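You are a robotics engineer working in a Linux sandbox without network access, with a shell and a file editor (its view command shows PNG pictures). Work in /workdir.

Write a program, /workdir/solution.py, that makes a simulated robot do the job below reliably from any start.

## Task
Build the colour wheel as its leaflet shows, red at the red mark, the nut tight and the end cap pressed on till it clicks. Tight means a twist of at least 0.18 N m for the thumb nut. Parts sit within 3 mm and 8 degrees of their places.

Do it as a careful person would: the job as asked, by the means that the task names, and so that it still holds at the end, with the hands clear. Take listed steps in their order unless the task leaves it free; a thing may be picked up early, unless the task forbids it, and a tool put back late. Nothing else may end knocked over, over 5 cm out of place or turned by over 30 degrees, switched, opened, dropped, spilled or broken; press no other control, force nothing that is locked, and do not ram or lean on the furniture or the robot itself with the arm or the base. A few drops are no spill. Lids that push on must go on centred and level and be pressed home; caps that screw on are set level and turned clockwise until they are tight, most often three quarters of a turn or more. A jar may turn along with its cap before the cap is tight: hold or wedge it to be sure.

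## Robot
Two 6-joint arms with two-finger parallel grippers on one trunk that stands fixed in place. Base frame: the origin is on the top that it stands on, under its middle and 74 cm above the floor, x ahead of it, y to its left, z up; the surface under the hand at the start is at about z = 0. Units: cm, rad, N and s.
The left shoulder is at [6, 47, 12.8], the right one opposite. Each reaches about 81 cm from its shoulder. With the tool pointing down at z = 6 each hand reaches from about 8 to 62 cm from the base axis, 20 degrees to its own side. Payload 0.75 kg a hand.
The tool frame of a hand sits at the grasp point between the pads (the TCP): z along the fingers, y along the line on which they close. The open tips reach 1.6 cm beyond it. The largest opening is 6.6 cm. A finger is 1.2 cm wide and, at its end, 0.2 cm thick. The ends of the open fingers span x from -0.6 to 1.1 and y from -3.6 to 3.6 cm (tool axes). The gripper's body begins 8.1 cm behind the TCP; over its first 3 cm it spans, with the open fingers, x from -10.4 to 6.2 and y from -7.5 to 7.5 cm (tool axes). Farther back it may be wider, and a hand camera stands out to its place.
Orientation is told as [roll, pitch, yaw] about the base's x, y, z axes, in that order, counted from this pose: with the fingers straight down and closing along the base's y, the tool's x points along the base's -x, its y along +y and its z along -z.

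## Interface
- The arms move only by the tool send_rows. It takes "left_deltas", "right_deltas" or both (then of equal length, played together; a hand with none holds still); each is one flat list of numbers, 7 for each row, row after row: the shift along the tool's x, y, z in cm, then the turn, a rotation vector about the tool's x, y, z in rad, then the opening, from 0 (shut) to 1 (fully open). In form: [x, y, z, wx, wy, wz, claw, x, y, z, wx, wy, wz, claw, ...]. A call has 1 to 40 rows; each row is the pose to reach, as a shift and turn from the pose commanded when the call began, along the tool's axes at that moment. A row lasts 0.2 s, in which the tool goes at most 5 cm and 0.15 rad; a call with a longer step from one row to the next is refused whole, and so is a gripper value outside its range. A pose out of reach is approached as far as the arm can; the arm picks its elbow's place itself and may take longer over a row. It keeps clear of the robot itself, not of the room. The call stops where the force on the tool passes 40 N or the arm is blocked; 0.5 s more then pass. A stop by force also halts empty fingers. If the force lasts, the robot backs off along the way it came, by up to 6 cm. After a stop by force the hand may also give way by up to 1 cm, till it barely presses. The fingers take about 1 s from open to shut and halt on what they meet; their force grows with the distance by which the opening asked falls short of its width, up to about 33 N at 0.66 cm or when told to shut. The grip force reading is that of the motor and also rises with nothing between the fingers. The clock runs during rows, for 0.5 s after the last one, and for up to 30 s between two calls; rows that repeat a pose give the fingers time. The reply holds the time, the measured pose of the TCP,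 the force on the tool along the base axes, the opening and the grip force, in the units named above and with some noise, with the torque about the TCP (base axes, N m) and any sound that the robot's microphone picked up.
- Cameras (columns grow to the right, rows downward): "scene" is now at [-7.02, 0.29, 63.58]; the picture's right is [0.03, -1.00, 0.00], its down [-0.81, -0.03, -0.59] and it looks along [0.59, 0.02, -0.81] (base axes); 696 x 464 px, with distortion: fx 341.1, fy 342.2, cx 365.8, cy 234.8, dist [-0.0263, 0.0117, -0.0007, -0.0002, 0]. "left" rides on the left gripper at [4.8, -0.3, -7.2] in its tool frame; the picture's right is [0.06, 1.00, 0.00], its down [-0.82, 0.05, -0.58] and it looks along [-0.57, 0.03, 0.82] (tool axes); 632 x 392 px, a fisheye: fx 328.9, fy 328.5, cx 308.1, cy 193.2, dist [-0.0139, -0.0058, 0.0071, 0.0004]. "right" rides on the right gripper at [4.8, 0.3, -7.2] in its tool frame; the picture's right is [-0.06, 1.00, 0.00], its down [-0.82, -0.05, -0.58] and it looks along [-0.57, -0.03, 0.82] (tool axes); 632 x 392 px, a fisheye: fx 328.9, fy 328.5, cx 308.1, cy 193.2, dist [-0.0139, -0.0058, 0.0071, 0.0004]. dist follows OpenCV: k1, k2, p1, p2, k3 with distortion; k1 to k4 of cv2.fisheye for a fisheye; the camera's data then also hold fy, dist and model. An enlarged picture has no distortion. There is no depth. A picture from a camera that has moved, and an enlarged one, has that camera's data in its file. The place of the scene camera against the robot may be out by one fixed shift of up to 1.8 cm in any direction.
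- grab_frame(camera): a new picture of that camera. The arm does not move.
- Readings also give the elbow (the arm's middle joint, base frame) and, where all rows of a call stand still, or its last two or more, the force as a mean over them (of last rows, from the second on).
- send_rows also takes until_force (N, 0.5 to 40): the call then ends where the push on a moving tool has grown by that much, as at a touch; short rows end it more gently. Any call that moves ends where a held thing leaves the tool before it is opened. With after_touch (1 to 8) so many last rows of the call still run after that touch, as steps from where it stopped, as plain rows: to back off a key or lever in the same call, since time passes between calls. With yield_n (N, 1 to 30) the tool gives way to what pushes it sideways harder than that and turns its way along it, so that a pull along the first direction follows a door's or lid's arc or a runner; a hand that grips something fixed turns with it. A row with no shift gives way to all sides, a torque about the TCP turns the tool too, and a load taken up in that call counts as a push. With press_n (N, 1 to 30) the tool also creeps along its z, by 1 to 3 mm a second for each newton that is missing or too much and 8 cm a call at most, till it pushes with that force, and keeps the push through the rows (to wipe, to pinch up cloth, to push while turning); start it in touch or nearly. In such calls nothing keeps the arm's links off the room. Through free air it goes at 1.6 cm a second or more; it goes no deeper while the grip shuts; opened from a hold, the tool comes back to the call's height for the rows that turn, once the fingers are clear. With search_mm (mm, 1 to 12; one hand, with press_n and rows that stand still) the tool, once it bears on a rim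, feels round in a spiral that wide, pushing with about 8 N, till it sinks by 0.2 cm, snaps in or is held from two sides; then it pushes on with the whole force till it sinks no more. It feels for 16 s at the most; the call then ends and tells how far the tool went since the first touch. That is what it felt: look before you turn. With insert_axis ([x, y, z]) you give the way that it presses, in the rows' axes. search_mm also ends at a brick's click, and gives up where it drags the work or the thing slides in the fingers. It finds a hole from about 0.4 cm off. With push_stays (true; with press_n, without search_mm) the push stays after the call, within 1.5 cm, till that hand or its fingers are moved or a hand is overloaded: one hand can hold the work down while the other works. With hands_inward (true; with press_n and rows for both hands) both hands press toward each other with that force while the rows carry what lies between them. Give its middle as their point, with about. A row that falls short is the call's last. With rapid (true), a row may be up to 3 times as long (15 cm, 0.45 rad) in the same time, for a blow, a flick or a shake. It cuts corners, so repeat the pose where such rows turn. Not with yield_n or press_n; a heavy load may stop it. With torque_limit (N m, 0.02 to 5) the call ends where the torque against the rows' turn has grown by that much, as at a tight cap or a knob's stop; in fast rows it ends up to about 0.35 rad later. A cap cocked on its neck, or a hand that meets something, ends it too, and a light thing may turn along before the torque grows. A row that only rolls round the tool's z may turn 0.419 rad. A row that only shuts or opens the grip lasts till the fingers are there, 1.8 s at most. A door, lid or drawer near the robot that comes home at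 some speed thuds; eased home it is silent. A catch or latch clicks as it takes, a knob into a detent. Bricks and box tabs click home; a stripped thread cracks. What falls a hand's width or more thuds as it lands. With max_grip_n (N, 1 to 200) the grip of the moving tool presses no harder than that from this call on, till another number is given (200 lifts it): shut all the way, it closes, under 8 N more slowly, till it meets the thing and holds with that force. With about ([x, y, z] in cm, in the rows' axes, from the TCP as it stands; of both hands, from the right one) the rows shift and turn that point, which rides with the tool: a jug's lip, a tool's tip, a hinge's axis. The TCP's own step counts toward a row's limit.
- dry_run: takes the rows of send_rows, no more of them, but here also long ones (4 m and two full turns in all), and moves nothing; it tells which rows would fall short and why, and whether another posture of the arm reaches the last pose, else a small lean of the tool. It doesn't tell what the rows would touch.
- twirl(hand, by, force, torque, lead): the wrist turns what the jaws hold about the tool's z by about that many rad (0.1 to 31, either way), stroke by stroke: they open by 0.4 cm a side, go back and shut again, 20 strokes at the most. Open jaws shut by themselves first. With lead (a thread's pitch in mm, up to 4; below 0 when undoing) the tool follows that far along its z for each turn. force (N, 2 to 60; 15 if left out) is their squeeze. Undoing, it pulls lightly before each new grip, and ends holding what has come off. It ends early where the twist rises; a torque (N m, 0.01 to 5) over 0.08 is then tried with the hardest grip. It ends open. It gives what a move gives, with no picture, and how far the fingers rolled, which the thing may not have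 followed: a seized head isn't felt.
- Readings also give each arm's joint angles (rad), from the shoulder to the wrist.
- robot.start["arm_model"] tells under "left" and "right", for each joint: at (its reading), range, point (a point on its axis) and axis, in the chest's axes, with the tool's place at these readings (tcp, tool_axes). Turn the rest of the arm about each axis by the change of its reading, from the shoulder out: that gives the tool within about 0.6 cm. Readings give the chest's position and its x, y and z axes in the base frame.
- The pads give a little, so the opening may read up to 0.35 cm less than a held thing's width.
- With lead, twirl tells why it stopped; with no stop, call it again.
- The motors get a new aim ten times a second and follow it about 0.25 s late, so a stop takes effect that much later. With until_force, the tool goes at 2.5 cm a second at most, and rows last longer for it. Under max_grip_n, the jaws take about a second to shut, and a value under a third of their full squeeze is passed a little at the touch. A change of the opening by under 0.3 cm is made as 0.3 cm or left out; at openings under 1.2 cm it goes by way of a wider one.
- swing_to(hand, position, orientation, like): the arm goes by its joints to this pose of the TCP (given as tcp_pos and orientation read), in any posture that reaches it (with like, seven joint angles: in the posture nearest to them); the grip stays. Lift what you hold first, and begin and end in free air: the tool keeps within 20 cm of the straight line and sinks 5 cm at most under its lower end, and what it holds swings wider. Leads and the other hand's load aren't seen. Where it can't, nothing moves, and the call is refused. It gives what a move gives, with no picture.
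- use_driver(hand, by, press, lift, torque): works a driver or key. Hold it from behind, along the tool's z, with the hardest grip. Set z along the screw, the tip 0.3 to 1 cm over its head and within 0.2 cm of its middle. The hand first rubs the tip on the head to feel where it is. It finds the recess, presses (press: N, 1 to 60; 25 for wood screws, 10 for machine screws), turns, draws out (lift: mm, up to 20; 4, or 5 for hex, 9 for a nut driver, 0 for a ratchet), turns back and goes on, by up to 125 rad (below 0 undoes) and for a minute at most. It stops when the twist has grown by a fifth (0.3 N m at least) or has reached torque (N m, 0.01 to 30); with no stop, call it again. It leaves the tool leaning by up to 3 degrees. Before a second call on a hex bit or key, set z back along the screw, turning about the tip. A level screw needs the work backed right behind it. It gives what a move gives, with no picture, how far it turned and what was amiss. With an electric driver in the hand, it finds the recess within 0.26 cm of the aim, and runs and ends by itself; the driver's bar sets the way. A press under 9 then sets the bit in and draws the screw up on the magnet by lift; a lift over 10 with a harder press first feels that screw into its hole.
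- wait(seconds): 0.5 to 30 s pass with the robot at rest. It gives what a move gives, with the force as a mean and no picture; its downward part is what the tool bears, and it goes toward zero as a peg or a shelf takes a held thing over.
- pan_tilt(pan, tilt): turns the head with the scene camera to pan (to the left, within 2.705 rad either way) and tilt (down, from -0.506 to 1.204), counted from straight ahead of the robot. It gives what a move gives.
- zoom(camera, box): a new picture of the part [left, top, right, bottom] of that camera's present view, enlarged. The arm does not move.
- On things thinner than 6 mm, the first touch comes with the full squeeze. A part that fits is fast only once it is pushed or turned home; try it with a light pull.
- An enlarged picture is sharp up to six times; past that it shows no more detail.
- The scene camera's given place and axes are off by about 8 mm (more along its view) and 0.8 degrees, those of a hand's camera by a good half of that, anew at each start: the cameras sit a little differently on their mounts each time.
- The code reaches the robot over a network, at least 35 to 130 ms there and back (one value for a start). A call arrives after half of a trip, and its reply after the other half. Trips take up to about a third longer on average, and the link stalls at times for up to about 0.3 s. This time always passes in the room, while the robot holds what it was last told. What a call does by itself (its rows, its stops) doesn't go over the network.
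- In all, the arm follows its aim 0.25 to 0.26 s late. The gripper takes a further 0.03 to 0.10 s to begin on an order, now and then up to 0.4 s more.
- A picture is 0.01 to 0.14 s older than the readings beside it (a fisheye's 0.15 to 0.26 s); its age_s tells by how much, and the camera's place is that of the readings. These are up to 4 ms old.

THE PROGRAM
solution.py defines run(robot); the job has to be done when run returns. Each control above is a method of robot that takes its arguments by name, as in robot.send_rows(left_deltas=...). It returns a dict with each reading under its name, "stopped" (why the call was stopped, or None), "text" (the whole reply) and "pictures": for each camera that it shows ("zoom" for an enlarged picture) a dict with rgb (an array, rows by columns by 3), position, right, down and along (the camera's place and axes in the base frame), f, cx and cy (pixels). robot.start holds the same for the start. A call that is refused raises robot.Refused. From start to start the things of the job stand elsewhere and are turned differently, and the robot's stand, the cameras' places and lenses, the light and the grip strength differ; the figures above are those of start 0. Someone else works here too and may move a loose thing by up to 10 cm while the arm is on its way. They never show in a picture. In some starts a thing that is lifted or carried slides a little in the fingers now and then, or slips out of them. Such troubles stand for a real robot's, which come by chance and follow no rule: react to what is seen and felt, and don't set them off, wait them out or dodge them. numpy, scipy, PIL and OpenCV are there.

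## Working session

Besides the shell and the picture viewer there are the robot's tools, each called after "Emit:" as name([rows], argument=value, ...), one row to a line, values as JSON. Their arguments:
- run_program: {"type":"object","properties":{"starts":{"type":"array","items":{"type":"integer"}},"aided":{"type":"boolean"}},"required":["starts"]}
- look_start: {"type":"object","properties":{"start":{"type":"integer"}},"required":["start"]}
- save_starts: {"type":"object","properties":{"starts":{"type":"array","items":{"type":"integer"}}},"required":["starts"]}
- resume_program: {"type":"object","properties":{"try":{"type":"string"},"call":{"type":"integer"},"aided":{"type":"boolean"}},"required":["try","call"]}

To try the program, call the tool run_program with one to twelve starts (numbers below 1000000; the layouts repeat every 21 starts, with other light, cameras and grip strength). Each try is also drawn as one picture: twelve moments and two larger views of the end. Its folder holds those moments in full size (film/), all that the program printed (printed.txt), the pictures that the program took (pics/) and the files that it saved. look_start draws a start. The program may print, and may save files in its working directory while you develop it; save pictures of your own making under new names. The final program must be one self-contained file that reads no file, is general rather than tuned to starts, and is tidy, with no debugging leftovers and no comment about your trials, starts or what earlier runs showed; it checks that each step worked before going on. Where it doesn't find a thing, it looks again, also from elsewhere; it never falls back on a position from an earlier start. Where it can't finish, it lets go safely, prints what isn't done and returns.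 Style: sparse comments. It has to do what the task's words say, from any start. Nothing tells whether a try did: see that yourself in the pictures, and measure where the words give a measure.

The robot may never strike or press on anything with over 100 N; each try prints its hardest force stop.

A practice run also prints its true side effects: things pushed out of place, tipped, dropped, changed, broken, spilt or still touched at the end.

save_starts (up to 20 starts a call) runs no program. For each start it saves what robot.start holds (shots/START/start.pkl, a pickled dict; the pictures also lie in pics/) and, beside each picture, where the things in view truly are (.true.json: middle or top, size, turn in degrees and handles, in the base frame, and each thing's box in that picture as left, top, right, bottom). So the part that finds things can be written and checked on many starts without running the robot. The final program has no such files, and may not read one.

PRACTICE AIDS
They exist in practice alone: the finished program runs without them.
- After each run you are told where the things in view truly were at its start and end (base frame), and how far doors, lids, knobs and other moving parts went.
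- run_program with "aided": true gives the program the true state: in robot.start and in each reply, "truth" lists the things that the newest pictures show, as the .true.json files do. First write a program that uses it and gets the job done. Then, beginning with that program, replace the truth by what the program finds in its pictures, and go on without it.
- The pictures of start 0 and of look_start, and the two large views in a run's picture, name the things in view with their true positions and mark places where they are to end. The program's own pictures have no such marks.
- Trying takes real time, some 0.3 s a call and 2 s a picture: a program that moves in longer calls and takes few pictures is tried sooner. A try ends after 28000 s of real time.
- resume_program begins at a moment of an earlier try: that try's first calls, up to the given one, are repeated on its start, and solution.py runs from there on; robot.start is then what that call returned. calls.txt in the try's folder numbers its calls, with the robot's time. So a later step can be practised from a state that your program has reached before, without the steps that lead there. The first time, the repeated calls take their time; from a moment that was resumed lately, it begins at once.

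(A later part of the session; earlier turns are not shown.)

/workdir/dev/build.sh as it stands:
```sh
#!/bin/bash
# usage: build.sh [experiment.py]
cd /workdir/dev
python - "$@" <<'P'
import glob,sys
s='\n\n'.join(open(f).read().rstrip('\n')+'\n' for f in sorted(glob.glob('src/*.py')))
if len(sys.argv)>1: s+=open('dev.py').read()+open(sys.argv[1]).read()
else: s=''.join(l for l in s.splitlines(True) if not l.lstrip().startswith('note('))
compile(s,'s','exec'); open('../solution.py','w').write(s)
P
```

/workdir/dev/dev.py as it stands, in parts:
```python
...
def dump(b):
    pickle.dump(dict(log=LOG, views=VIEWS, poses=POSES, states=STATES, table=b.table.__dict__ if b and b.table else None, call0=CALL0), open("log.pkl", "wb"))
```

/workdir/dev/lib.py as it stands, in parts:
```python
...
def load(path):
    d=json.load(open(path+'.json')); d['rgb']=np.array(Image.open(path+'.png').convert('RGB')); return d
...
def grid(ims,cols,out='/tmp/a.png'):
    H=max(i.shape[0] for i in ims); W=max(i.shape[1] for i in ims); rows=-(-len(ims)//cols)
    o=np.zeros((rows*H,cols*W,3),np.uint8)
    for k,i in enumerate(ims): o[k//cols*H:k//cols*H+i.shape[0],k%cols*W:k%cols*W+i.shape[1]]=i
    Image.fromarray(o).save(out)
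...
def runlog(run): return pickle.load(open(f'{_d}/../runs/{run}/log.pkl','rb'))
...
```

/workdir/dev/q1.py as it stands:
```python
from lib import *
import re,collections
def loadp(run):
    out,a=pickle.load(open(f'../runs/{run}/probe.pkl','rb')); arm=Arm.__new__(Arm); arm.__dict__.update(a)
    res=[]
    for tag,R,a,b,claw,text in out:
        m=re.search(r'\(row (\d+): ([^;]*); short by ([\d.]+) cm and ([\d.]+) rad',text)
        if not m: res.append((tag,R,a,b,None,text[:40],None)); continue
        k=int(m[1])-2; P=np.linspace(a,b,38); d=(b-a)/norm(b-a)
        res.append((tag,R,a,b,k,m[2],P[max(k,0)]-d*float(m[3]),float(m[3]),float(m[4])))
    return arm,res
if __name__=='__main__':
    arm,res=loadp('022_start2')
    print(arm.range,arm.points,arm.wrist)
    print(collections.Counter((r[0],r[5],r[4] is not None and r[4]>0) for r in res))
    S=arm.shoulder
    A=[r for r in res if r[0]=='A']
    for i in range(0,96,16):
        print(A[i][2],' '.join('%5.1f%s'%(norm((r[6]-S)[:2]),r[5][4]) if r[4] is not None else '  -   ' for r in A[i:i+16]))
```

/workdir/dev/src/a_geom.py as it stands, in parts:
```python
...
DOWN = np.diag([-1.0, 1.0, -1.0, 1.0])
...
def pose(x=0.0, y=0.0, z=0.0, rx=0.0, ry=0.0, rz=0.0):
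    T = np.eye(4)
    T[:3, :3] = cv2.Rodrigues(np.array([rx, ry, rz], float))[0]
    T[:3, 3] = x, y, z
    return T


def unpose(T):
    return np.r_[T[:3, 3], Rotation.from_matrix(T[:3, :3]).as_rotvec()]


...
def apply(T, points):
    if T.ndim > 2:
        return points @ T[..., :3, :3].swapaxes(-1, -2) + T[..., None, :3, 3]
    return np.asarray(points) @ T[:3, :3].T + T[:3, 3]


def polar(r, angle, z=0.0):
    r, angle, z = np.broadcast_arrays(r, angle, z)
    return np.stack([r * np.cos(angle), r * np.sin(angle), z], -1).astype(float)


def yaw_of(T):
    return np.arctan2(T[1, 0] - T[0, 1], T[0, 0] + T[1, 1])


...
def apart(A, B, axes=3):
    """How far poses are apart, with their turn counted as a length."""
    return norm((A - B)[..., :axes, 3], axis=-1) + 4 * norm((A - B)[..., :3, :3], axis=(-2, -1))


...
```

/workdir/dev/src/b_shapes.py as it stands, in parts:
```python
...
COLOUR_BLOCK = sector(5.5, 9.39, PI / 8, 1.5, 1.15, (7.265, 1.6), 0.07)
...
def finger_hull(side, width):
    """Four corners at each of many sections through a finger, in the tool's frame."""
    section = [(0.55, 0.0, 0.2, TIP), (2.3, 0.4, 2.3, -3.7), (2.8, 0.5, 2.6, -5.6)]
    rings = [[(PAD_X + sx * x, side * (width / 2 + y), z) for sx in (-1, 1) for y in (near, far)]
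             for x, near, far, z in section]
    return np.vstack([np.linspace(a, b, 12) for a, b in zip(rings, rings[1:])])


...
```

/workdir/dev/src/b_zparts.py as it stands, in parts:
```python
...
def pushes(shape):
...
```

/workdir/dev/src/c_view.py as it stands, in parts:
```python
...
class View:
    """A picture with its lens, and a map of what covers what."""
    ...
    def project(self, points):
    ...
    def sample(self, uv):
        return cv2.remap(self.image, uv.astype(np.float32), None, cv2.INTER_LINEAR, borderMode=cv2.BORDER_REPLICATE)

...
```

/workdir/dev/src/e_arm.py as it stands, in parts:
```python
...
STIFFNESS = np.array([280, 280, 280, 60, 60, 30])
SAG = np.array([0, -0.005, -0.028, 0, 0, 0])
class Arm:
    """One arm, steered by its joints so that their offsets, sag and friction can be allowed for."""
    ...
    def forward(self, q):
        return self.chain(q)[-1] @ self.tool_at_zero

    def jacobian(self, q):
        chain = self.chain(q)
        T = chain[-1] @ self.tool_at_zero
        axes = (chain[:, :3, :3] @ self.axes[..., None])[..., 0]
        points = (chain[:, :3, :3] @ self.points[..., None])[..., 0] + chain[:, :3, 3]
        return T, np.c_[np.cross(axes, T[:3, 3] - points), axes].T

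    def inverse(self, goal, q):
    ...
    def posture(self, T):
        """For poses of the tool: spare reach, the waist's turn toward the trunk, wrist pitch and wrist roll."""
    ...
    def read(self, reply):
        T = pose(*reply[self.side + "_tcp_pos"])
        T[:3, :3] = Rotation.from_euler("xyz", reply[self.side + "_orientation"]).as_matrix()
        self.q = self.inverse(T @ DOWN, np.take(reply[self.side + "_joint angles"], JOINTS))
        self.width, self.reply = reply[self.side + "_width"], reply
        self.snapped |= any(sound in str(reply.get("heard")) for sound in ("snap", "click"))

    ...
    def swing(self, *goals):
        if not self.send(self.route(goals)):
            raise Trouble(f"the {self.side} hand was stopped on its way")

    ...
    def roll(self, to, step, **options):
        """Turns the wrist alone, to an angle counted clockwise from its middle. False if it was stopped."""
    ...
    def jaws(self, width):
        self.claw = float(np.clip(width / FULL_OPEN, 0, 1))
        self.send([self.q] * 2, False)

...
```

View /tmp/a.png

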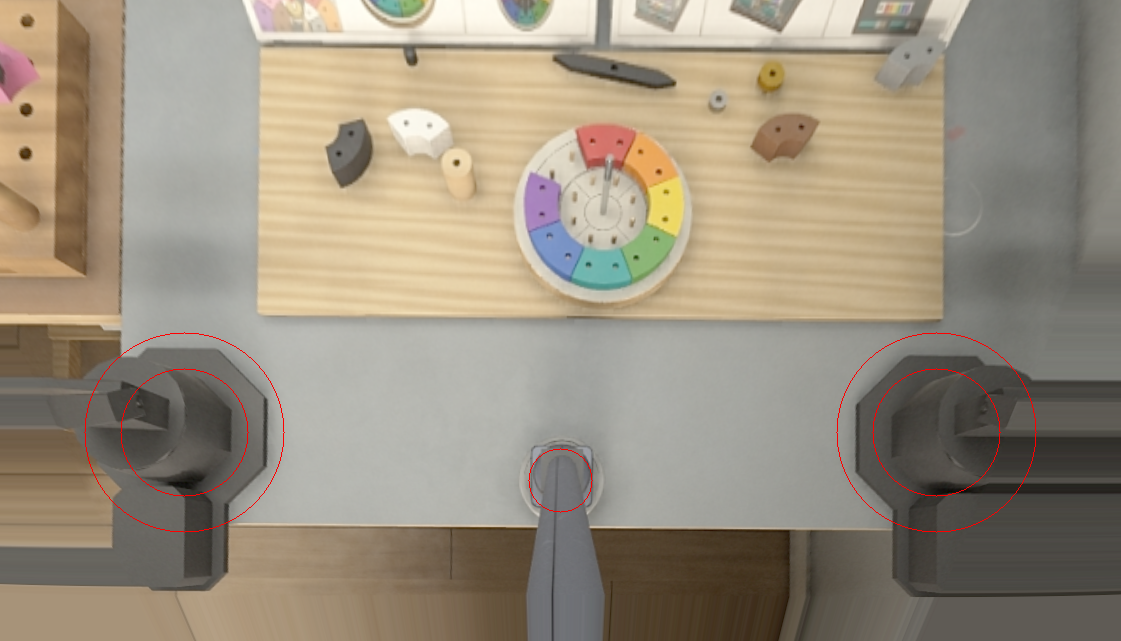

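```bash
cd /workdir/dev; cat > x3.py <<'E'
import re
def run(robot):
    arm = Arm(robot, "right")
    arm.swing(pose(33, -40, 15) @ DOWN)
    S = arm.shoulder * (1, 1, 0)
    out = []
    def probe(tag, R, a, b, claw=1.0):
        origin = inv(arm.forward(arm.q + SAG + arm.slack))
        poses = [pose(*p) @ R for p in np.linspace(a, b, 38)]
        mid = origin @ poses[0]
        rows = [*(unpose(mid) / 2), claw] + [x for T in poses for x in (*unpose(origin @ T), claw)]
        try:
            text = robot.dry_run(right_deltas=[float(x) for x in rows])["text"]
        except robot.Refused as e:
            text = "REFUSED " + str(e)
        out.append((tag, R, np.array(a), np.array(b), claw, text))
    for actual, asked in ((6.6, 1), (6.6, 0), (0, 1), (0, 0), (5.1, 0.77)):
        arm.jaws(actual)
        for yaw, lean in ((0, 0), (1.57, 0), (1.57, 0.5), (0, 0.5), (0.8, 0.5)):
            h = 0.6
            probe(f"{actual} {asked}", pose(rz=h) @ pose(ry=lean) @ pose(rz=yaw) @ DOWN, S + polar(28, h, 3), S + polar(4, h, 3), asked)
    pickle.dump((out, {k: v for k, v in arm.__dict__.items() if k != "robot"}), open("probe.pkl", "wb"))
E
./build.sh x3.py
```

```text
(no output)
```

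Emit:
run_program(starts=[2], aided=true)

```text
start 2: the program ran to its end; ended at 13 s after 31 calls; force stops 0; side effects: none; picture: runs/023_start2/film.png
truly, at the start (base frame, cm): red colour block middle [19.4, -24.8, 1.4], turned -110.0 degrees; orange colour block middle [33.7, -46.9, 1.7], turned 9.0 degrees; yellow colour block middle [5.4, 13.2, 0.8], turned 22.0 degrees; green colour block middle [33.2, 27.8, 1.7], turned -85.0 degrees; teal colour block middle [33.5, -28.7, 1.7], turned -82.0 degrees; blue colour block middle [2.8, 28.9, 0.8], turned -90.0 degrees; purple colour block middle [19.8, -37.8, 1.4], turned -108.0 degrees; pink colour block middle [49.0, 28.3, 1.7], turned -119.0 degrees; white shade block middle [41.9, 17.3, 2.3], turned -96.0 degrees; grey shade block middle [45.8, -32.0, 2.3], turned 159.0 degrees; black shade block middle [38.7, 39.5, 1.9], turned -142.0 degrees; brown shade block middle [41.0, -21.2, 2.3], turned 116.0 degrees; wooden hub middle [32.5, 17.7, 2.8], turned -90.0 degrees; pointer middle [49.9, -7.7, 1.3], turned -72.0 degrees; steel collar middle [49.2, -18.2, 1.3], turned -90.0 degrees; thumb nut middle [50.1, -23.0, 1.6], turned 142.0 degrees
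truly, at the end (base frame, cm): red colour block middle [19.4, -24.8, 1.4], turned -110.0 degrees; orange colour block middle [33.7, -46.9, 1.7], turned 9.0 degrees; yellow colour block middle [5.4, 13.2, 0.8], turned 22.0 degrees; green colour block middle [33.2, 27.8, 1.7], turned -85.0 degrees; teal colour block middle [33.5, -28.7, 1.7], turned -82.0 degrees; blue colour block middle [2.8, 28.9, 0.8], turned -90.0 degrees; purple colour block middle [19.8, -37.8, 1.4], turned -108.0 degrees; pink colour block middle [49.0, 28.3, 1.7], turned -119.0 degrees; white shade block middle [41.9, 17.3, 2.3], turned -96.0 degrees; grey shade block middle [45.8, -32.0, 2.3], turned 159.0 degrees; black shade block middle [38.7, 39.5, 1.9], turned -142.0 degrees; brown shade block middle [41.0, -21.2, 2.3], turned 116.0 degrees; wooden hub middle [32.5, 17.7, 2.8], turned -90.0 degrees; pointer middle [49.9, -7.7, 1.3], turned -72.0 degrees; steel collar middle [49.2, -18.2, 1.3], turned -90.0 degrees; thumb nut middle [50.1, -23.0, 1.6], turned 142.0 degrees
```

```bash
cd /workdir/dev; python - <<'E'
from q1 import *
arm,res=loadp('023_start2')
for i in range(0,25,5): print(res[i][0],['%.1f %s'%(norm((r[6]-arm.shoulder)[:2]),r[5][-4:]) for r in res[i:i+5]])
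E
```

```text
6.6 1 ['14.0 body', '18.4 body', '16.3 body', '12.6 body', '15.6 body']
6.6 0 ['14.0 body', '18.4 body', '16.3 body', '12.6 body', '15.6 body']
0 1 ['15.3 body', '15.0 body', '13.1 body', '13.6 body', '13.7 body']
0 0 ['15.3 body', '15.0 body', '13.1 body', '13.6 body', '13.7 body']
5.1 0.77 ['14.4 body', '17.7 body', '15.6 body', '12.9 body', '15.4 body']
```

```bash
cd /workdir/dev; export OMP_NUM_THREADS=1 OPENBLAS_NUM_THREADS=1; cat > q3.py <<'E'
from q1 import *
arm,res=loadp('022_start2'); _,res2=loadp('023_start2')
S=arm.shoulder
D=[r for r in res+res2[10:] if r[4] and 'body' in r[5]]
Ts=np.array([pose(*r[6])@r[1] for r in D]); sp,wa,pi_,ro=arm.posture(Ts)
Ts=Ts[wa<1.28]; D=[d for d,w in zip(D,wa) if w<1.28]; print(len(Ts))
W=np.array([6.6 if len(d[0])==1 else float(d[0].split()[0]) for d in D])
def fh(w): return np.vstack([finger_hull(s,w)[[0,4,8,11,23]].reshape(-1,3) for s in(-1,1)])
F=np.array([fh(w) for w in W])
PF=np.einsum('nij,nkj->nki',Ts[:,:3,:3],F)+Ts[:,None,:3,3]-S*(1,1,0)
def bx(P,lo,hi):
    d=np.maximum(np.subtract(lo,P),P-hi); return norm(np.maximum(d,0),axis=-1)+np.minimum(d.max(-1),0)
rnd=np.random.default_rng(0)
def pts(x):
    P=x.reshape(-1,3); P=np.vstack([P,P*(1,-1,1)]); return np.concatenate([PF,apply(Ts,P)-S*(1,1,0)],1)
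def f(x): return (bx(pts(x[4:]),(-10,-x[1],-10),(x[0],x[1],x[2]))-x[3]).min(1)
def g(x):
    P=pts(x[4:]); return (bx(P-(x[0],0,0),(0,0,-10),(0,0,x[2]))-x[3]).min(1)
def h(x):
    P=pts(x[6:]); r=np.hypot(P[...,0]-x[0],P[...,1]); z=P[...,2]
    return np.maximum(r-x[1]+x[2]*z,(r*x[5]+z-x[3])*0.7+0*x[4]).min(1)
for fn,b0 in ((f,[4,3,6,8]),(g,[1,0,6,12]),(h,[1,12,0.1,20,0,1])):
 for K in (1,3):
  best=None
  for k in range(8):
    b=np.r_[np.array(b0)+rnd.normal(size=len(b0))*.3,np.c_[rnd.uniform(-4,4,K),rnd.uniform(3,7,K),rnd.uniform(-12,-7,K)].ravel()]
    r=least_squares(fn,b,loss='soft_l1',f_scale=0.2,max_nfev=40)
    if best is None or r.cost<best.cost: best=r
  e=fn(best.x); print(fn.__name__,best.x[:len(b0)],best.x[len(b0):].reshape(-1,3).round(1).tolist(),np.percentile(e,[0,2,10,50,90,98,100]),e[-15:][[0,1,2,3,4,10,11,12]].round(1))
E
python q3.py
```

```text
403
f [4.364 2.739 6.036 7.457] [[-1.7, 7.9, -9.4]] [-3.19  -0.754 -0.416 -0.003  0.4    1.271  4.323] [ 0.  -0.5 -0.4 -0.5 -0.3 -0.2  0.6 -0.1]
f [4.613 2.911 6.206 7.134] [[6.6, 1.5, -11.9], [-0.0, 8.0, -8.9], [-4.0, 7.0, -10.3]] [-3.177 -0.905 -0.417  0.005  0.369  0.611  1.226] [ 0.  -1.2 -0.4 -0.5 -0.3 -0.2 -0.1 -0.1]
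g [  0.351 229.855   4.321  12.156] [[-1.6, 8.0, -9.2]] [-3.133 -1.35  -0.67   0.001  0.554  1.435  4.581] [ 0.5 -1.7 -0.2 -0.4 -0.2 -0.1  0.2  0. ]
g [ 0.327 -0.932  4.399 12.147] [[-0.8, 8.0, -9.4], [7.0, -0.0, -13.7], [-4.3, 6.7, -11.9]] [-3.148 -1.365 -0.676  0.     0.537  0.818  2.206] [ 0.5 -1.7 -0.2 -0.3 -0.1 -0.   0.2  0. ]
h [ -3.154 -15.227  -5.347   3.155  -4.111  -0.183] [[3.6, 16.2, -16.0]] [-0.15  -0.141 -0.118 -0.034  0.265  0.532  0.886] [-0.1 -0.1 -0.1 -0.  -0.  -0.1  0.2  0. ]
h [  -1.079    4.391   -2.093   -1.885 -172.984   -0.48 ] [[-0.4, 20.0, -12.9], [-36.6, 20.8, -3.5], [0.9, 3.9, -7.0]] [-0.145 -0.123 -0.11  -0.025  0.179  0.567  1.207] [-0.1 -0.1 -0.1  0.6  0.1 -0.1 -0.   0.2]
```

```bash
cd /workdir/dev; export OMP_NUM_THREADS=1 OPENBLAS_NUM_THREADS=1; python - <<'E'
from lib import *
P=lambda x,y,a:pose(x,y,rz=np.radians(a))
obs=[(P(-29.27,33.6,-90.08),P(-29.27,36.19,-45.66),P(-29.63,36.08,-59.01)),(P(-13.07,-33.7,-53.66),P(-14.56,-31.61,-9.44),P(-14.98,-31.4,-24.87)),(P(-15.03,-31.38,-25.13),P(-16.46,-30.47,4.54),P(-16.52,-30.36,-12.84))]
sh=COLOUR_BLOCK; print(sh.size)
chord = np.roll(sh.outline, -1, 0) - sh.outline
inward = np.cross((0, 0, 1), chord / norm(chord, axis=1, keepdims=True))
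corners = np.flatnonzero((inward * np.roll(inward, 1, 0)).sum(1) < 0.8)
L=list(itertools.product(np.r_[corners + 3, corners - 3], (2.5, 4.0))); R=[p.result for p in pushes(sh)[::40]]
def stick(p,way,c):
    T=np.eye(4)
    for _ in range(20):
        u=T[:3,:3].T@way/20; q=np.cross((0,0,1),p)
        w=q@u/(c*c+q@q); T=T@pose(*(u-w*q),rz=w)
    return T
for a,pr,re in obs:
    k=np.argmin([apart(a@r,pr,2) for r in R]); i,s=L[k]
    f=lambda T:np.r_[T[:2,3],np.degrees(yaw_of(T))]
    print(sh.outline[i],inward[i],s,'real',f(inv(a)@re),'old',f(R[k]),*[f(stick(sh.outline[i],s*inward[i],c)) for c in (1.9,2.2,2.8)])
E
```

```text
3.7457562731133076
[3.249 0.583 0.   ] [-0.924  0.383  0.   ] 4.0 real [-2.479 -0.363 31.07 ] old [-2.589 -0.002 44.423] [-2.648 -0.395 38.757] [-2.8   -0.244 35.021] [-3.051  0.054 28.238]
[3.249 0.583 0.   ] [-0.924  0.383  0.   ] 4.0 real [-2.985 -0.176 28.79 ] old [-2.589 -0.002 44.423] [-2.648 -0.395 38.757] [-2.8   -0.244 35.021] [-3.051  0.054 28.238]
[3.249 0.583 0.   ] [-0.924  0.383  0.   ] 2.5 real [-1.782  0.291 12.29 ] old [-1.692  0.208 29.726] [-1.872 -0.213 21.794] [-1.93  -0.112 19.785] [-2.026  0.075 16.129]
```

```bash
cd /workdir/dev; cat j2.py | head -60; grep -n "def send" -A20 src/e_arm.py | head -5
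```

```text
from lib import *
for run,h in (('011_start0','left'),('011_start0','right'),('007_start0','right'),('009_start19','right')):
  try: d=pickle.load(open(f'../runs/{run}/log.pkl','rb'))
  except Exception as e: print(run,e); continue
  log=d['log']
  st=pickle.load(open(f'../shots/{int(run.split("start")[1])}/start.pkl','rb'))
  A=Arm(types.SimpleNamespace(start=st),h)
  cmd=A.forward(A.q+SAG); X=[];Y=[];Q=[]
  for i,(n,kw,r) in enumerate(log,1):
    if n!='send_rows' or h+'_deltas' not in kw: continue
    if r['stopped'] or 'out of reach' in r['text']: break
    rows=kw[h+'_deltas']; cmd=cmd@pose(*rows[-7:-1]); A.read(r); q2=A.inverse(cmd,A.q+SAG)
    T,J=A.jacobian(A.q)
    tau=J.T@np.r_[np.array(r[h+'_ft_force'])/100,r[h+'_wrist_torque']]
    X.append(q2-A.q);Y.append(tau);Q.append(A.q)
  X=np.array(X);Y=np.array(Y)
  print(run,h,len(X))
  if len(X)<15: continue
  for j in range(6):
    p=np.polyfit(X[:,j],Y[:,j],1); c=np.corrcoef(X[:,j],Y[:,j])[0,1]
    print('  ',j,p,'corr %.2f'%c,'tau sd %.2f'%Y[:,j].std(),'lag sd %.1f'%(1000*X[:,j].std()), 'max',abs(Y[:,j]).max().round(2))
123:    def send(self, path, free=True, **options):
124-        """Plays a list of joint positions. With free, nothing but friction holds the arm back."""
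125-        for first in range(0, len(path), 40):
126-            before = self.q
127-            rows, last, lead = self.rows(path[first:first + 40])
```

```bash
cd /workdir/dev; export OMP_NUM_THREADS=1 OPENBLAS_NUM_THREADS=1; cat > j3.py <<'E'
from lib import *
def series(run,h):
    d=runlog(run); x=[a for a in d['states']['ready']['arms'] if a['side']==h][0]
    A=Arm.__new__(Arm); A.__dict__.update(x); A.snapped=False
    out=[]; cmd=None; dirs=np.zeros(6); seg=0
    A.q=A.zero.copy(); cmd=A.forward(A.zero+SAG); prev=A.zero.copy()
    for i,(n,kw,r) in enumerate(d['log'],1):
        if n!='send_rows' or h+'_deltas' not in kw: continue
        A.read(r)
        if r['stopped'] or 'out of reach' in r['text'] or 'press_n' in kw: cmd=A.forward(A.q+SAG); prev=A.q; seg+=1; dirs[:]=0; continue
        rows=np.reshape(kw[h+'_deltas'],(-1,7)); c0=cmd; cmd=cmd@pose(*rows[-1,:6])
        qc=A.inverse(cmd,A.q+SAG); mv=A.q-prev
        qs=[A.inverse(c0@pose(*x[:6]),A.q+SAG) for x in rows[-4:]] if len(rows)>3 else [qc]
        out.append(np.r_[i,seg,A.q,qc-A.q,mv,norm(A.forward(A.q)[:2,3]-A.shoulder[:2]),len(rows),qc-qs[0],A.forward(A.q)[2,3]]); prev=A.q
    return np.array(out)
if __name__=='__main__':
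  for run in sys.argv[1:]:
    for h in ('right','left'):
        X=series(os.path.basename(run),h); msg=''
        for j in range(6):
            mv=X[:,14+j]; ok=(abs(mv)>0.004)&((np.sign(mv)==np.sign(X[:,22+j]))|(X[:,21]<=3))&(X[:,28]>4)
            lag=X[ok,8+j]*1000; s=np.sign(mv[ok]); R=(X[ok,20]-45)/15; seg=X[ok,1]
            F=np.c_[s,s*R,R,seg[:,None]==np.unique(seg)]
            w=np.ones(len(lag))
            for _ in range(8):
                p=np.linalg.lstsq(F*w[:,None],lag*w,rcond=None)[0]; e=lag-F@p; w=1/np.sqrt(1+(e/1.5)**2)
            msg+=' | %4.1f %+4.1f g%+4.1f e%.1f'%(p[0],p[1],p[2],np.median(abs(e)))
        print(run[-7:],h[0],msg)
E
python j3.py ../runs/020_* ../runs/019_*
```

```text
_start1 r  |  4.3 -1.2 g-2.2 e1.4 | 11.0 +4.4 g-3.8 e2.7 |  8.7 -1.1 g-14.2 e5.4 |  1.1 +0.5 g-4.4 e2.4 |  0.7 -1.1 g+9.3 e3.5 |  3.9 +0.4 g-2.7 e2.3
_start1 l  |  4.2 +0.3 g-4.2 e1.7 | 13.1 +2.0 g-3.0 e2.2 |  9.8 +2.2 g-19.6 e5.9 |  1.8 -0.4 g-3.0 e2.1 |  1.5 +1.2 g+11.2 e3.7 |  6.6 -2.4 g-3.3 e1.9
_start2 r  |  4.6 +4.8 g-1.5 e1.7 | 10.6 +7.0 g+1.2 e3.8 | 11.1 +4.6 g-23.2 e5.4 |  1.0 +0.9 g-1.9 e2.7 |  1.5 -1.0 g+13.6 e3.4 |  3.7 +1.4 g-2.5 e2.7
_start2 l  |  3.5 +1.9 g-0.8 e0.7 | 11.1 +1.2 g-3.7 e2.3 |  9.5 +0.6 g-17.8 e5.0 |  2.2 -0.8 g-2.1 e2.4 |  2.5 +1.1 g+7.7 e2.1 |  3.9 -1.0 g-4.1 e1.4
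_start6 r  |  3.4 +0.7 g-3.4 e1.8 | 11.8 +4.7 g-1.3 e2.9 |  6.9 +0.6 g-19.2 e3.8 |  1.0 +0.5 g-3.9 e2.4 |  1.2 +0.7 g+12.0 e3.2 |  4.7 +0.1 g-2.4 e2.5
_start6 l  |  6.2 -2.3 g-2.3 e2.2 | 12.9 +1.7 g-5.0 e4.5 |  6.4 +0.8 g-16.1 e7.1 |  0.6 -0.3 g-2.8 e4.7 |  3.2 -0.4 g+9.1 e5.1 |  1.8 +4.3 g+1.7 e3.1
_start7 r  |  3.9 -0.1 g-0.9 e2.3 | 10.1 +5.0 g-1.7 e4.3 |  9.1 +6.0 g-22.7 e7.2 |  1.6 +0.0 g-1.8 e3.7 |  2.6 +1.1 g+13.1 e4.6 |  4.5 +1.3 g-0.5 e2.6
_start7 l  |  3.4 +0.0 g-3.2 e1.1 | 11.5 +0.1 g-4.0 e2.5 |  5.5 -0.6 g-14.9 e4.8 |  1.4 -0.6 g-3.4 e1.9 |  2.0 +0.6 g+8.7 e3.8 |  4.5 +1.2 g-0.6 e3.8
_start1 r  |  4.0 +0.5 g-2.3 e1.8 | 10.6 +5.1 g-7.4 e3.0 |  9.4 -1.1 g-17.9 e4.3 |  1.0 +1.5 g-6.1 e2.1 |  1.8 +0.7 g+14.2 e4.0 |  2.2 +2.2 g-0.3 e2.7
_start1 l  |  4.8 +0.5 g-2.9 e1.3 | 11.7 +1.9 g-2.8 e2.6 |  8.8 -0.2 g-14.3 e3.6 |  2.0 +0.4 g-3.5 e1.8 |  2.1 +1.5 g+7.4 e2.2 |  4.3 -0.1 g-4.2 e2.5
_start2 r  |  4.1 -0.1 g-3.4 e1.5 |  9.9 +3.4 g-4.9 e3.1 |  7.5 -0.1 g-16.6 e4.8 |  1.7 -1.5 g-2.6 e2.7 |  2.1 -1.9 g+11.2 e3.7 |  4.8 -1.0 g-2.1 e2.8
_start2 l  |  3.9 +0.9 g-2.1 e1.5 | 11.3 +3.4 g-4.3 e3.7 |  7.7 -0.7 g-14.0 e6.5 |  2.1 -0.9 g-2.3 e1.4 |  3.4 +1.2 g+10.2 e3.5 |  2.9 +0.8 g-3.2 e2.4
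_start6 r  |  3.7 -1.4 g-2.4 e1.7 | 10.6 +4.0 g-4.6 e2.9 |  9.1 +0.8 g-13.6 e5.2 |  1.2 -0.0 g-3.3 e3.0 |  1.1 -0.4 g+10.2 e3.7 |  5.2 +0.8 g-1.7 e2.4
_start6 l  |  4.1 -0.1 g-1.7 e1.9 | 12.4 +1.6 g-5.8 e2.1 |  8.5 +0.3 g-11.8 e4.5 |  1.6 +0.0 g-0.8 e1.7 |  0.9 +0.2 g+7.0 e3.8 |  3.7 +0.9 g-1.2 e2.3
_start7 r  |  4.5 -1.8 g-2.5 e0.7 | 10.7 +3.5 g-12.0 e1.6 |  9.3 +1.2 g-3.2 e1.0 |  2.3 -0.1 g-5.0 e1.5 |  1.3 +0.2 g+6.8 e1.7 |  5.2 +1.9 g+0.3 e0.6
_start7 l  |  1.8 +5.0 g-2.0 e0.8 | 14.6 -5.1 g-11.0 e0.4 | 15.4 -20.3 g+8.6 e0.7 | -0.5 +3.6 g+1.8 e0.3 |  7.5 -1.2 g+1.8 e0.4 |  1.2 +12.6 g+1.8 e1.2
```

```bash
cd /workdir/runs; grep -E "tight|bear|stroke" 020_start6/notes.txt | cut -c1-170 | tail -8; ls 00[1-5]*/pics | head -60
```

```text
#724 bear [-1.6, -2.1, 4.0] [  -0.05    0.15    7.85    0.28   -0.1  -134.67]
#726 stroke 0.15 2.7 [1.7, 3.7, 6.2] [-0.09  0.09  7.71]
#735 bear [-2.1, -1.0, 4.8] [  -0.2     0.04    7.61   -0.61   -0.6  -134.91]
#737 stroke 0.16 2.7 [0.9, 1.2, 9.1] [-0.17 -0.27  7.47]
#748 bear [3.8, 5.7, 11.4] [   0.05    0.25    7.74    0.59    0.22 -135.39]
#750 stroke 0.11 2.7 [3.7, 5.8, 9.6] [-0.05  0.34  7.5 ]
#761 bear [0.2, 0.7, 9.7] [   0.12    0.26    7.72    1.11    0.26 -135.14]
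#773 tight [0.09 0.24 0.32] 5.43 [0.1  0.16 0.14 0.15 0.15 0.16 0.11]
001_start0/pics:
000_left.json
000_left.png
000_right.json
000_right.png
000_scene.json
000_scene.png
001_zoom.json
001_zoom.png
002_zoom.json
002_zoom.png
003_zoom.json
003_zoom.png
004_zoom.json
004_zoom.png
005_zoom.json
005_zoom.png
006_zoom.json
006_zoom.png
007_zoom.json
007_zoom.png
008_zoom.json
008_zoom.png
009_zoom.json
009_zoom.png
010_zoom.json
010_zoom.png

003_start0/pics:
000_left.json
000_left.png
000_right.json
000_right.png
000_scene.json
000_scene.png
003_right.json
003_right.png
004_zoom.json
004_zoom.png
006_right.json
006_right.png
007_zoom.json
007_zoom.png
010_right.json
010_right.png
011_zoom.json
011_zoom.png
013_right.json
013_right.png
014_zoom.json
014_zoom.png
017_right.json
017_right.png
018_zoom.json
018_zoom.png
020_right.json
020_right.png
021_zoom.json
021_zoom.png
024_right.json
```

```bash
cd /workdir/dev; python - <<'E'
from lib import *
ims=[np.array(Image.open(f'../runs/001_start0/pics/{i:03d}_zoom.png').convert('RGB').resize((348,232))) for i in range(1,11)]
grid(ims,4)
E
```

```text
(no output)
```

View /tmp/a.png

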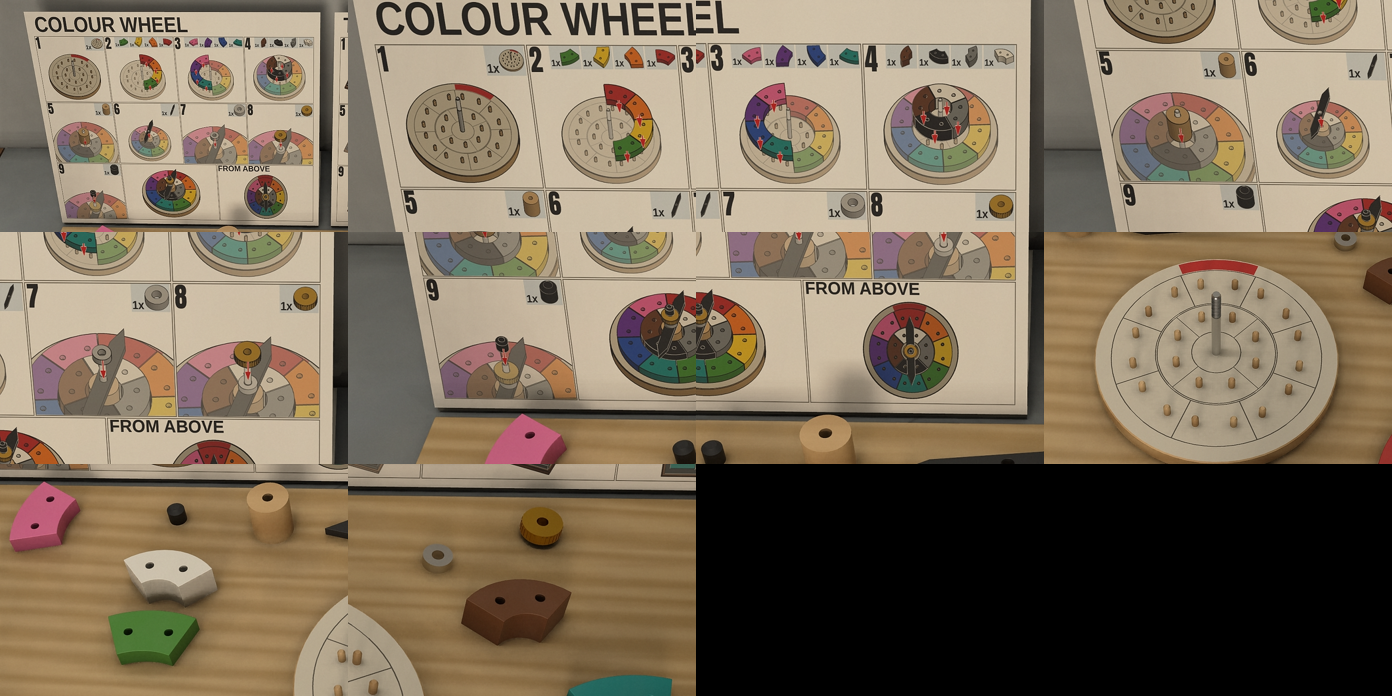

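```bash
cd /workdir/dev; export OMP_NUM_THREADS=1 OPENBLAS_NUM_THREADS=1; python - <<'E'
from lib import *
ims=[]
for s in range(20):
    v=View(load(f'../shots/{s}/pics/000_scene'))
    y0=.3 if s in (0,4,9,13) else -4.7
    h,y=np.meshgrid(np.arange(14,-1,-0.1),np.arange(42,-2,-0.1),indexing='ij')
    P=np.stack([54.5+h*0.62,y+y0,1+h*0.785],-1)
    ims.append(np.clip(v.sample(v.project(apply(inv(v.stated),P))),0,255).astype(np.uint8))
grid(ims,4)
E
```

```text
(no output)
```

View /tmp/a.png

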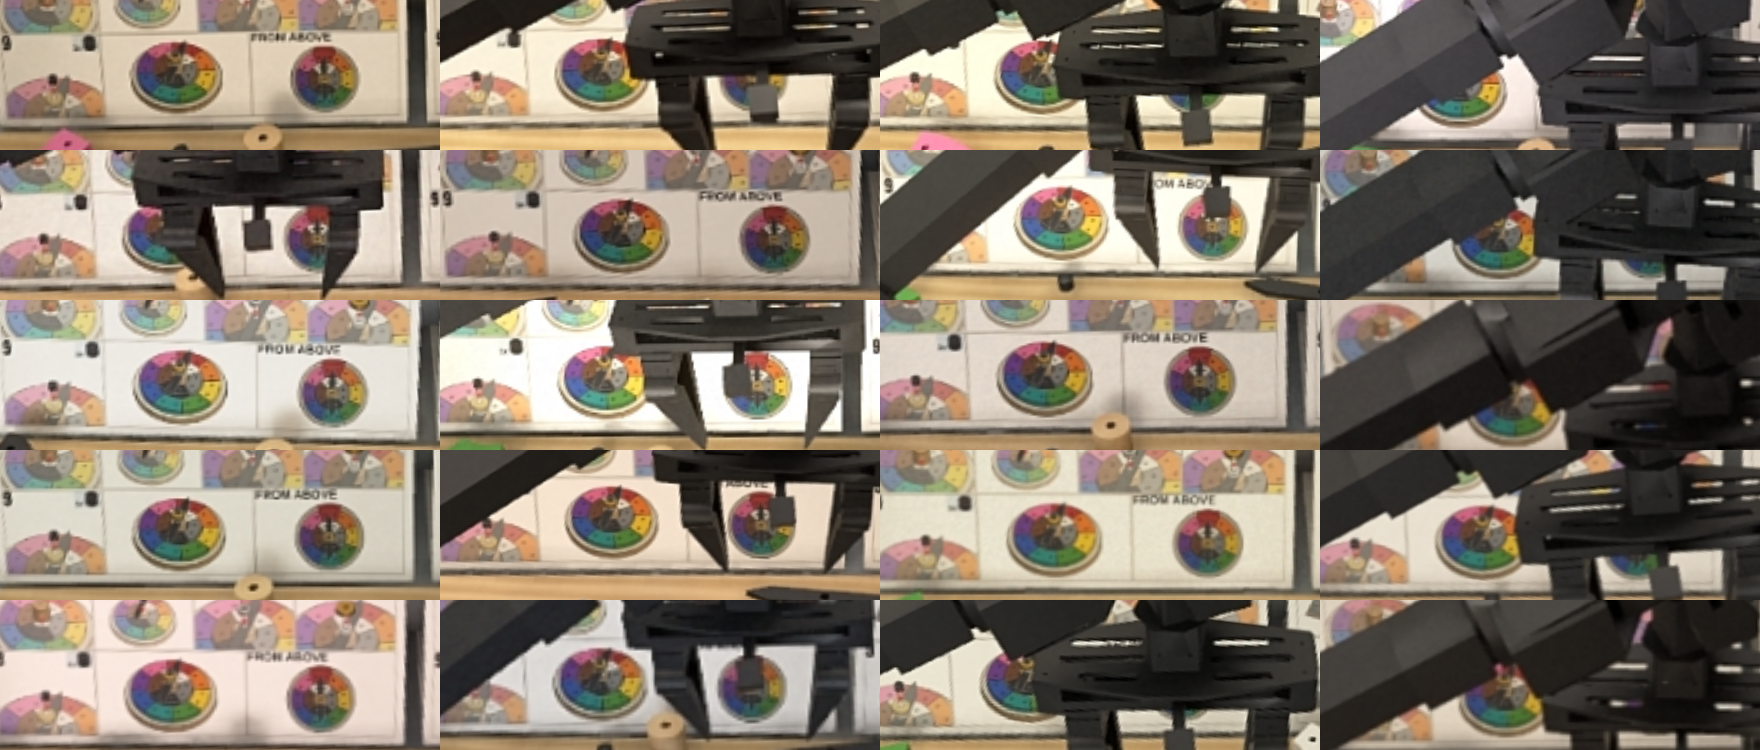

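```bash
cd /workdir/dev; export OMP_NUM_THREADS=1 OPENBLAS_NUM_THREADS=1; cat > j4.py <<'E'
from lib import *
for run in sys.argv[1:]:
  run=os.path.basename(run); d=runlog(run); L=d['log']
  if 'ready' not in d['states']: continue
  for i,(n,kw,r) in enumerate(L):
    if n=='send_rows' and 'search_mm' in kw:
        h=[x for x in kw if x.endswith('deltas')][0].split('_')[0]
        x=[a for a in d['states']['ready']['arms'] if a['side']==h][0]
        A=Arm.__new__(Arm); A.__dict__.update(x); A.snapped=False
        def P(r): A.read(r); return A.forward(A.q+SAG)
        before=P(L[i-1][2]); after=P(r); c=np.eye(4); j=i+1
        while L[j][0]=='send_rows' and not L[j][2]['stopped']:
            c=c@pose(*L[j][1][h+'_deltas'][-7:-1]); end=P(L[j][2]); j+=1
            if end[2,3]-after[2,3]>1: break
        else: continue
        cmd=end@inv(c)
        print(run[-7:],i+1,h[0],'stop' if r['stopped'] else 'TIME','moved',(after-before)[:3,3].round(2),'cmd-after',(cmd-after)[:3,3].round(2),'F0',L[i-1][2][h+'_ft_force'],'F1',r[h+'_ft_force'])
E
python j4.py ../runs/020_* ../runs/019_*
```

```text
_start1 253 r stop moved [-0.13 -0.43 -1.06] cmd-after [-0.13 -0.37 -1.04] F0 [0.5, 0.3, 14.8] F1 [-0.6, -3.7, -1.3]
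_start1 359 l stop moved [-0.43  0.16 -1.13] cmd-after [-0.09  0.42 -1.34] F0 [2.8, -2.3, 3.2] F1 [5.3, -8.4, 3.8]
_start1 413 l TIME moved [-1.07 -0.47 -0.17] cmd-after [-0.75  0.59 -3.  ] F0 [6.5, -6.0, 15.6] F1 [6.4, -7.1, 9.9]
_start1 426 l TIME moved [-0.29 -0.1  -0.01] cmd-after [ 2.36  1.5  -1.71] F0 [4.5, -4.8, 15.0] F1 [-9.5, 6.2, 11.3]
_start1 442 l TIME moved [ 0.18  0.16 -0.28] cmd-after [ 2.61  2.29 -2.61] F0 [3.9, -6.1, 15.6] F1 [-0.1, -8.6, 11.3]
_start1 455 l stop moved [-0.32  0.23 -0.23] cmd-after [-0.01  0.23 -1.36] F0 [4.3, -4.4, 9.8] F1 [-7.4, 11.7, -3.6]
_start1 489 l stop moved [-0.05  0.4  -0.62] cmd-after [-0.07  0.41 -1.47] F0 [1.5, -3.1, 14.8] F1 [0.4, -0.6, 1.1]
_start1 503 l TIME moved [-0.07 -0.45 -0.09] cmd-after [ 0.92  1.21 -2.86] F0 [2.6, -0.1, 14.0] F1 [0.3, -4.5, 11.8]
_start1 540 r stop moved [ 0.01 -0.37 -0.95] cmd-after [-0.41 -0.27 -1.14] F0 [-1.9, -1.5, 14.1] F1 [-1.7, -2.6, -0.8]
_start6 360 r stop moved [-0.02 -0.13 -1.13] cmd-after [-0.06 -0.3  -1.39] F0 [-4.4, -8.3, 6.6] F1 [4.8, 9.9, 4.7]
_start6 388 l TIME moved [-0.12  0.45 -0.93] cmd-after [-0.64  0.47 -1.33] F0 [6.9, -7.8, 0.7] F1 [0.3, 1.4, 4.6]
_start6 506 r stop moved [-0.13  0.06 -1.21] cmd-after [-0.28 -0.13 -1.19] F0 [0.5, 0.5, 13.5] F1 [3.4, 6.1, 4.9]
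_start6 582 r stop moved [-0.02 -0.15 -1.3 ] cmd-after [-0.29 -0.18 -1.21] F0 [0.5, 1.3, 15.3] F1 [1.3, 2.0, 2.1]
_start6 659 r stop moved [-0.17 -0.11 -3.57] cmd-after [-0.28 -0.11 -1.17] F0 [3.9, 4.2, 11.6] F1 [1.8, 1.9, 4.2]
_start7 378 l TIME moved [-0.04  0.35 -1.03] cmd-after [-0.1   0.25 -2.7 ] F0 [1.7, -1.4, 7.8] F1 [-4.8, 8.5, 9.3]
_start7 452 l stop moved [ 0.03 -0.03 -1.17] cmd-after [-0.05  0.09  0.27] F0 [2.1, -6.3, 11.7] F1 [1.3, -1.4, 2.0]
_start7 577 r stop moved [-0.16 -0.11 -1.17] cmd-after [-0.13 -0.22 -1.1 ] F0 [2.5, 3.9, 11.4] F1 [5.0, 5.9, 5.0]
_start7 698 l stop moved [-0.1   0.36 -0.86] cmd-after [-0.05  0.13 -1.33] F0 [5.8, -10.3, 4.7] F1 [-1.3, 2.3, -2.0]
_start1 109 r stop moved [-0.08 -0.18 -1.21] cmd-after [-0.29 -0.37 -1.21] F0 [1.6, 1.6, 14.0] F1 [-0.7, -0.5, -0.3]
_start1 253 r TIME moved [ 0.01  0.04 -0.95] cmd-after [-0.22 -0.71 -1.49] F0 [-2.4, -2.8, 12.5] F1 [0.3, 3.1, 7.6]
_start1 389 l stop moved [ 0.03  0.16 -1.05] cmd-after [-0.13  0.42 -1.35] F0 [2.4, -5.5, 14.5] F1 [0.2, 0.0, 1.0]
_start2 199 r stop moved [-0.18 -0.4  -1.1 ] cmd-after [-0.2  -0.32 -1.02] F0 [0.1, -0.8, 13.9] F1 [0.6, 1.6, 1.0]
_start2 278 l stop moved [ 0.08 -0.03 -0.95] cmd-after [-0.11  0.33 -1.16] F0 [-1.5, 1.0, 11.8] F1 [0.0, 1.5, 0.5]
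_start2 379 l TIME moved [-0.32  0.36 -0.3 ] cmd-after [-0.16  0.54 -3.  ] F0 [2.0, -2.4, 13.8] F1 [-5.9, 9.9, 4.7]
_start2 390 l stop moved [-0.11  0.22 -1.12] cmd-after [-0.22  0.13  0.06] F0 [7.0, -12.5, 4.8] F1 [-2.6, 3.1, -0.6]
_start2 416 r stop moved [-0.19 -0.24 -1.01] cmd-after [-0.25 -0.24 -0.97] F0 [-0.5, -0.5, 15.8] F1 [0.2, 1.7, 1.8]
_start6 280 l stop moved [-0.34  0.18 -1.07] cmd-after [-0.35  0.25 -1.35] F0 [3.4, -4.5, 11.3] F1 [3.8, -8.0, 4.1]
_start6 386 r stop moved [-0.01  0.3  -1.09] cmd-after [-0.37 -0.17 -1.17] F0 [1.9, 1.1, 9.4] F1 [3.9, 5.9, 3.9]
```

```bash
cd /workdir/dev; export OMP_NUM_THREADS=1 OPENBLAS_NUM_THREADS=1; python - <<'E'
s=open('j4.py').read()
s=s.replace("        cmd=end@inv(c)\n","""        cmd=end@inv(c)
        def C(r):
            A.read(r); J=A.jacobian(A.q)[1]; tau=J.T@np.r_[np.array(r[h+'_ft_force'])/100,r[h+'_wrist_torque']]
            return A.forward(A.q+SAG-tau/STIFFNESS)
        true=C(L[j-1][2])@inv(c); pred=C(r)
""").replace("'F0',L[i-1][2][h+'_ft_force'],'F1',r[h+'_ft_force']","'back',(true-after)[:3,3].round(2),'pred',(pred-after)[:3,3].round(2)")
open('j5.py','w').write(s)
E
python j5.py ../runs/020_* ../runs/019_* | sed 's/moved.*cmd-after/cmd/' | sort -k4,4 | head -22
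```

```text
_start1 253 r TIME cmd [-0.22 -0.71 -1.49] back [-0.08 -0.41 -0.99] pred [-0.17 -0.55 -0.81]
_start1 413 l TIME cmd [-0.75  0.59 -3.  ] back [-0.77  0.05 -2.16] pred [-1.02  0.97 -2.17]
_start1 426 l TIME cmd [ 2.36  1.5  -1.71] back [ 3.17  0.16 -0.66] pred [ 1.17  0.11 -1.24]
_start1 442 l TIME cmd [ 2.61  2.29 -2.61] back [ 2.77  1.87 -1.92] pred [ 0.38  1.34 -2.  ]
_start1 503 l TIME cmd [ 0.92  1.21 -2.86] back [ 1.14  0.96 -2.17] pred [-0.14  1.02 -2.11]
_start2 379 l TIME cmd [-0.16  0.54 -3.  ] back [ 0.08  0.41 -2.14] pred [ 0.43 -0.56 -0.22]
_start6 388 l TIME cmd [-0.64  0.47 -1.33] back [ 0.08 -0.92  0.02] pred [-0.22  0.1  -0.69]
_start7 378 l TIME cmd [-0.1   0.25 -2.7 ] back [-0.21  0.15 -2.19] pred [ 0.23 -0.43 -0.85]
_start1 109 r stop cmd [-0.29 -0.37 -1.21] back [-0.21 -0.17 -0.76] pred [0.1  0.06 0.09]
_start1 253 r stop cmd [-0.13 -0.37 -1.04] back [-0.06 -0.05 -0.47] pred [0.04 0.39 0.31]
_start1 359 l stop cmd [-0.09  0.42 -1.34] back [ 0.02  0.2  -0.9 ] pred [-0.48  0.78 -0.91]
_start1 389 l stop cmd [-0.13  0.42 -1.35] back [-0.3   0.28 -0.97] pred [-0.04  0.01 -0.14]
_start1 455 l stop cmd [-0.01  0.23 -1.36] back [ 0.25 -0.14 -0.57] pred [ 0.74 -1.16  1.33]
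_start1 489 l stop cmd [-0.07  0.41 -1.47] back [ 0.11  0.14 -0.69] pred [ 0.01 -0.07 -0.05]
_start1 540 r stop cmd [-0.41 -0.27 -1.14] back [-0.35 -0.1  -0.74] pred [0.16 0.26 0.23]
_start2 199 r stop cmd [-0.2  -0.32 -1.02] back [-0.07 -0.1  -0.54] pred [-0.08 -0.16 -0.16]
_start2 278 l stop cmd [-0.11  0.33 -1.16] back [ 0.06  0.13 -0.64] pred [-0.06 -0.09 -0.04]
_start2 390 l stop cmd [-0.22  0.13  0.06] back [ 0.72 -1.21  1.25] pred [ 0.36 -0.29  0.4 ]
_start2 416 r stop cmd [-0.25 -0.24 -0.97] back [-0.05 -0.09 -0.54] pred [-0.01 -0.26 -0.26]
_start6 280 l stop cmd [-0.35  0.25 -1.35] back [-0.37  0.18 -0.83] pred [-0.3   0.83 -0.94]
_start6 360 r stop cmd [-0.06 -0.3  -1.39] back [-0.25 -0.26 -0.88] pred [-0.38 -1.   -1.1 ]
_start6 386 r stop cmd [-0.37 -0.17 -1.17] back [-0.14 -0.14 -0.72] pred [-0.43 -0.57 -0.78]
```

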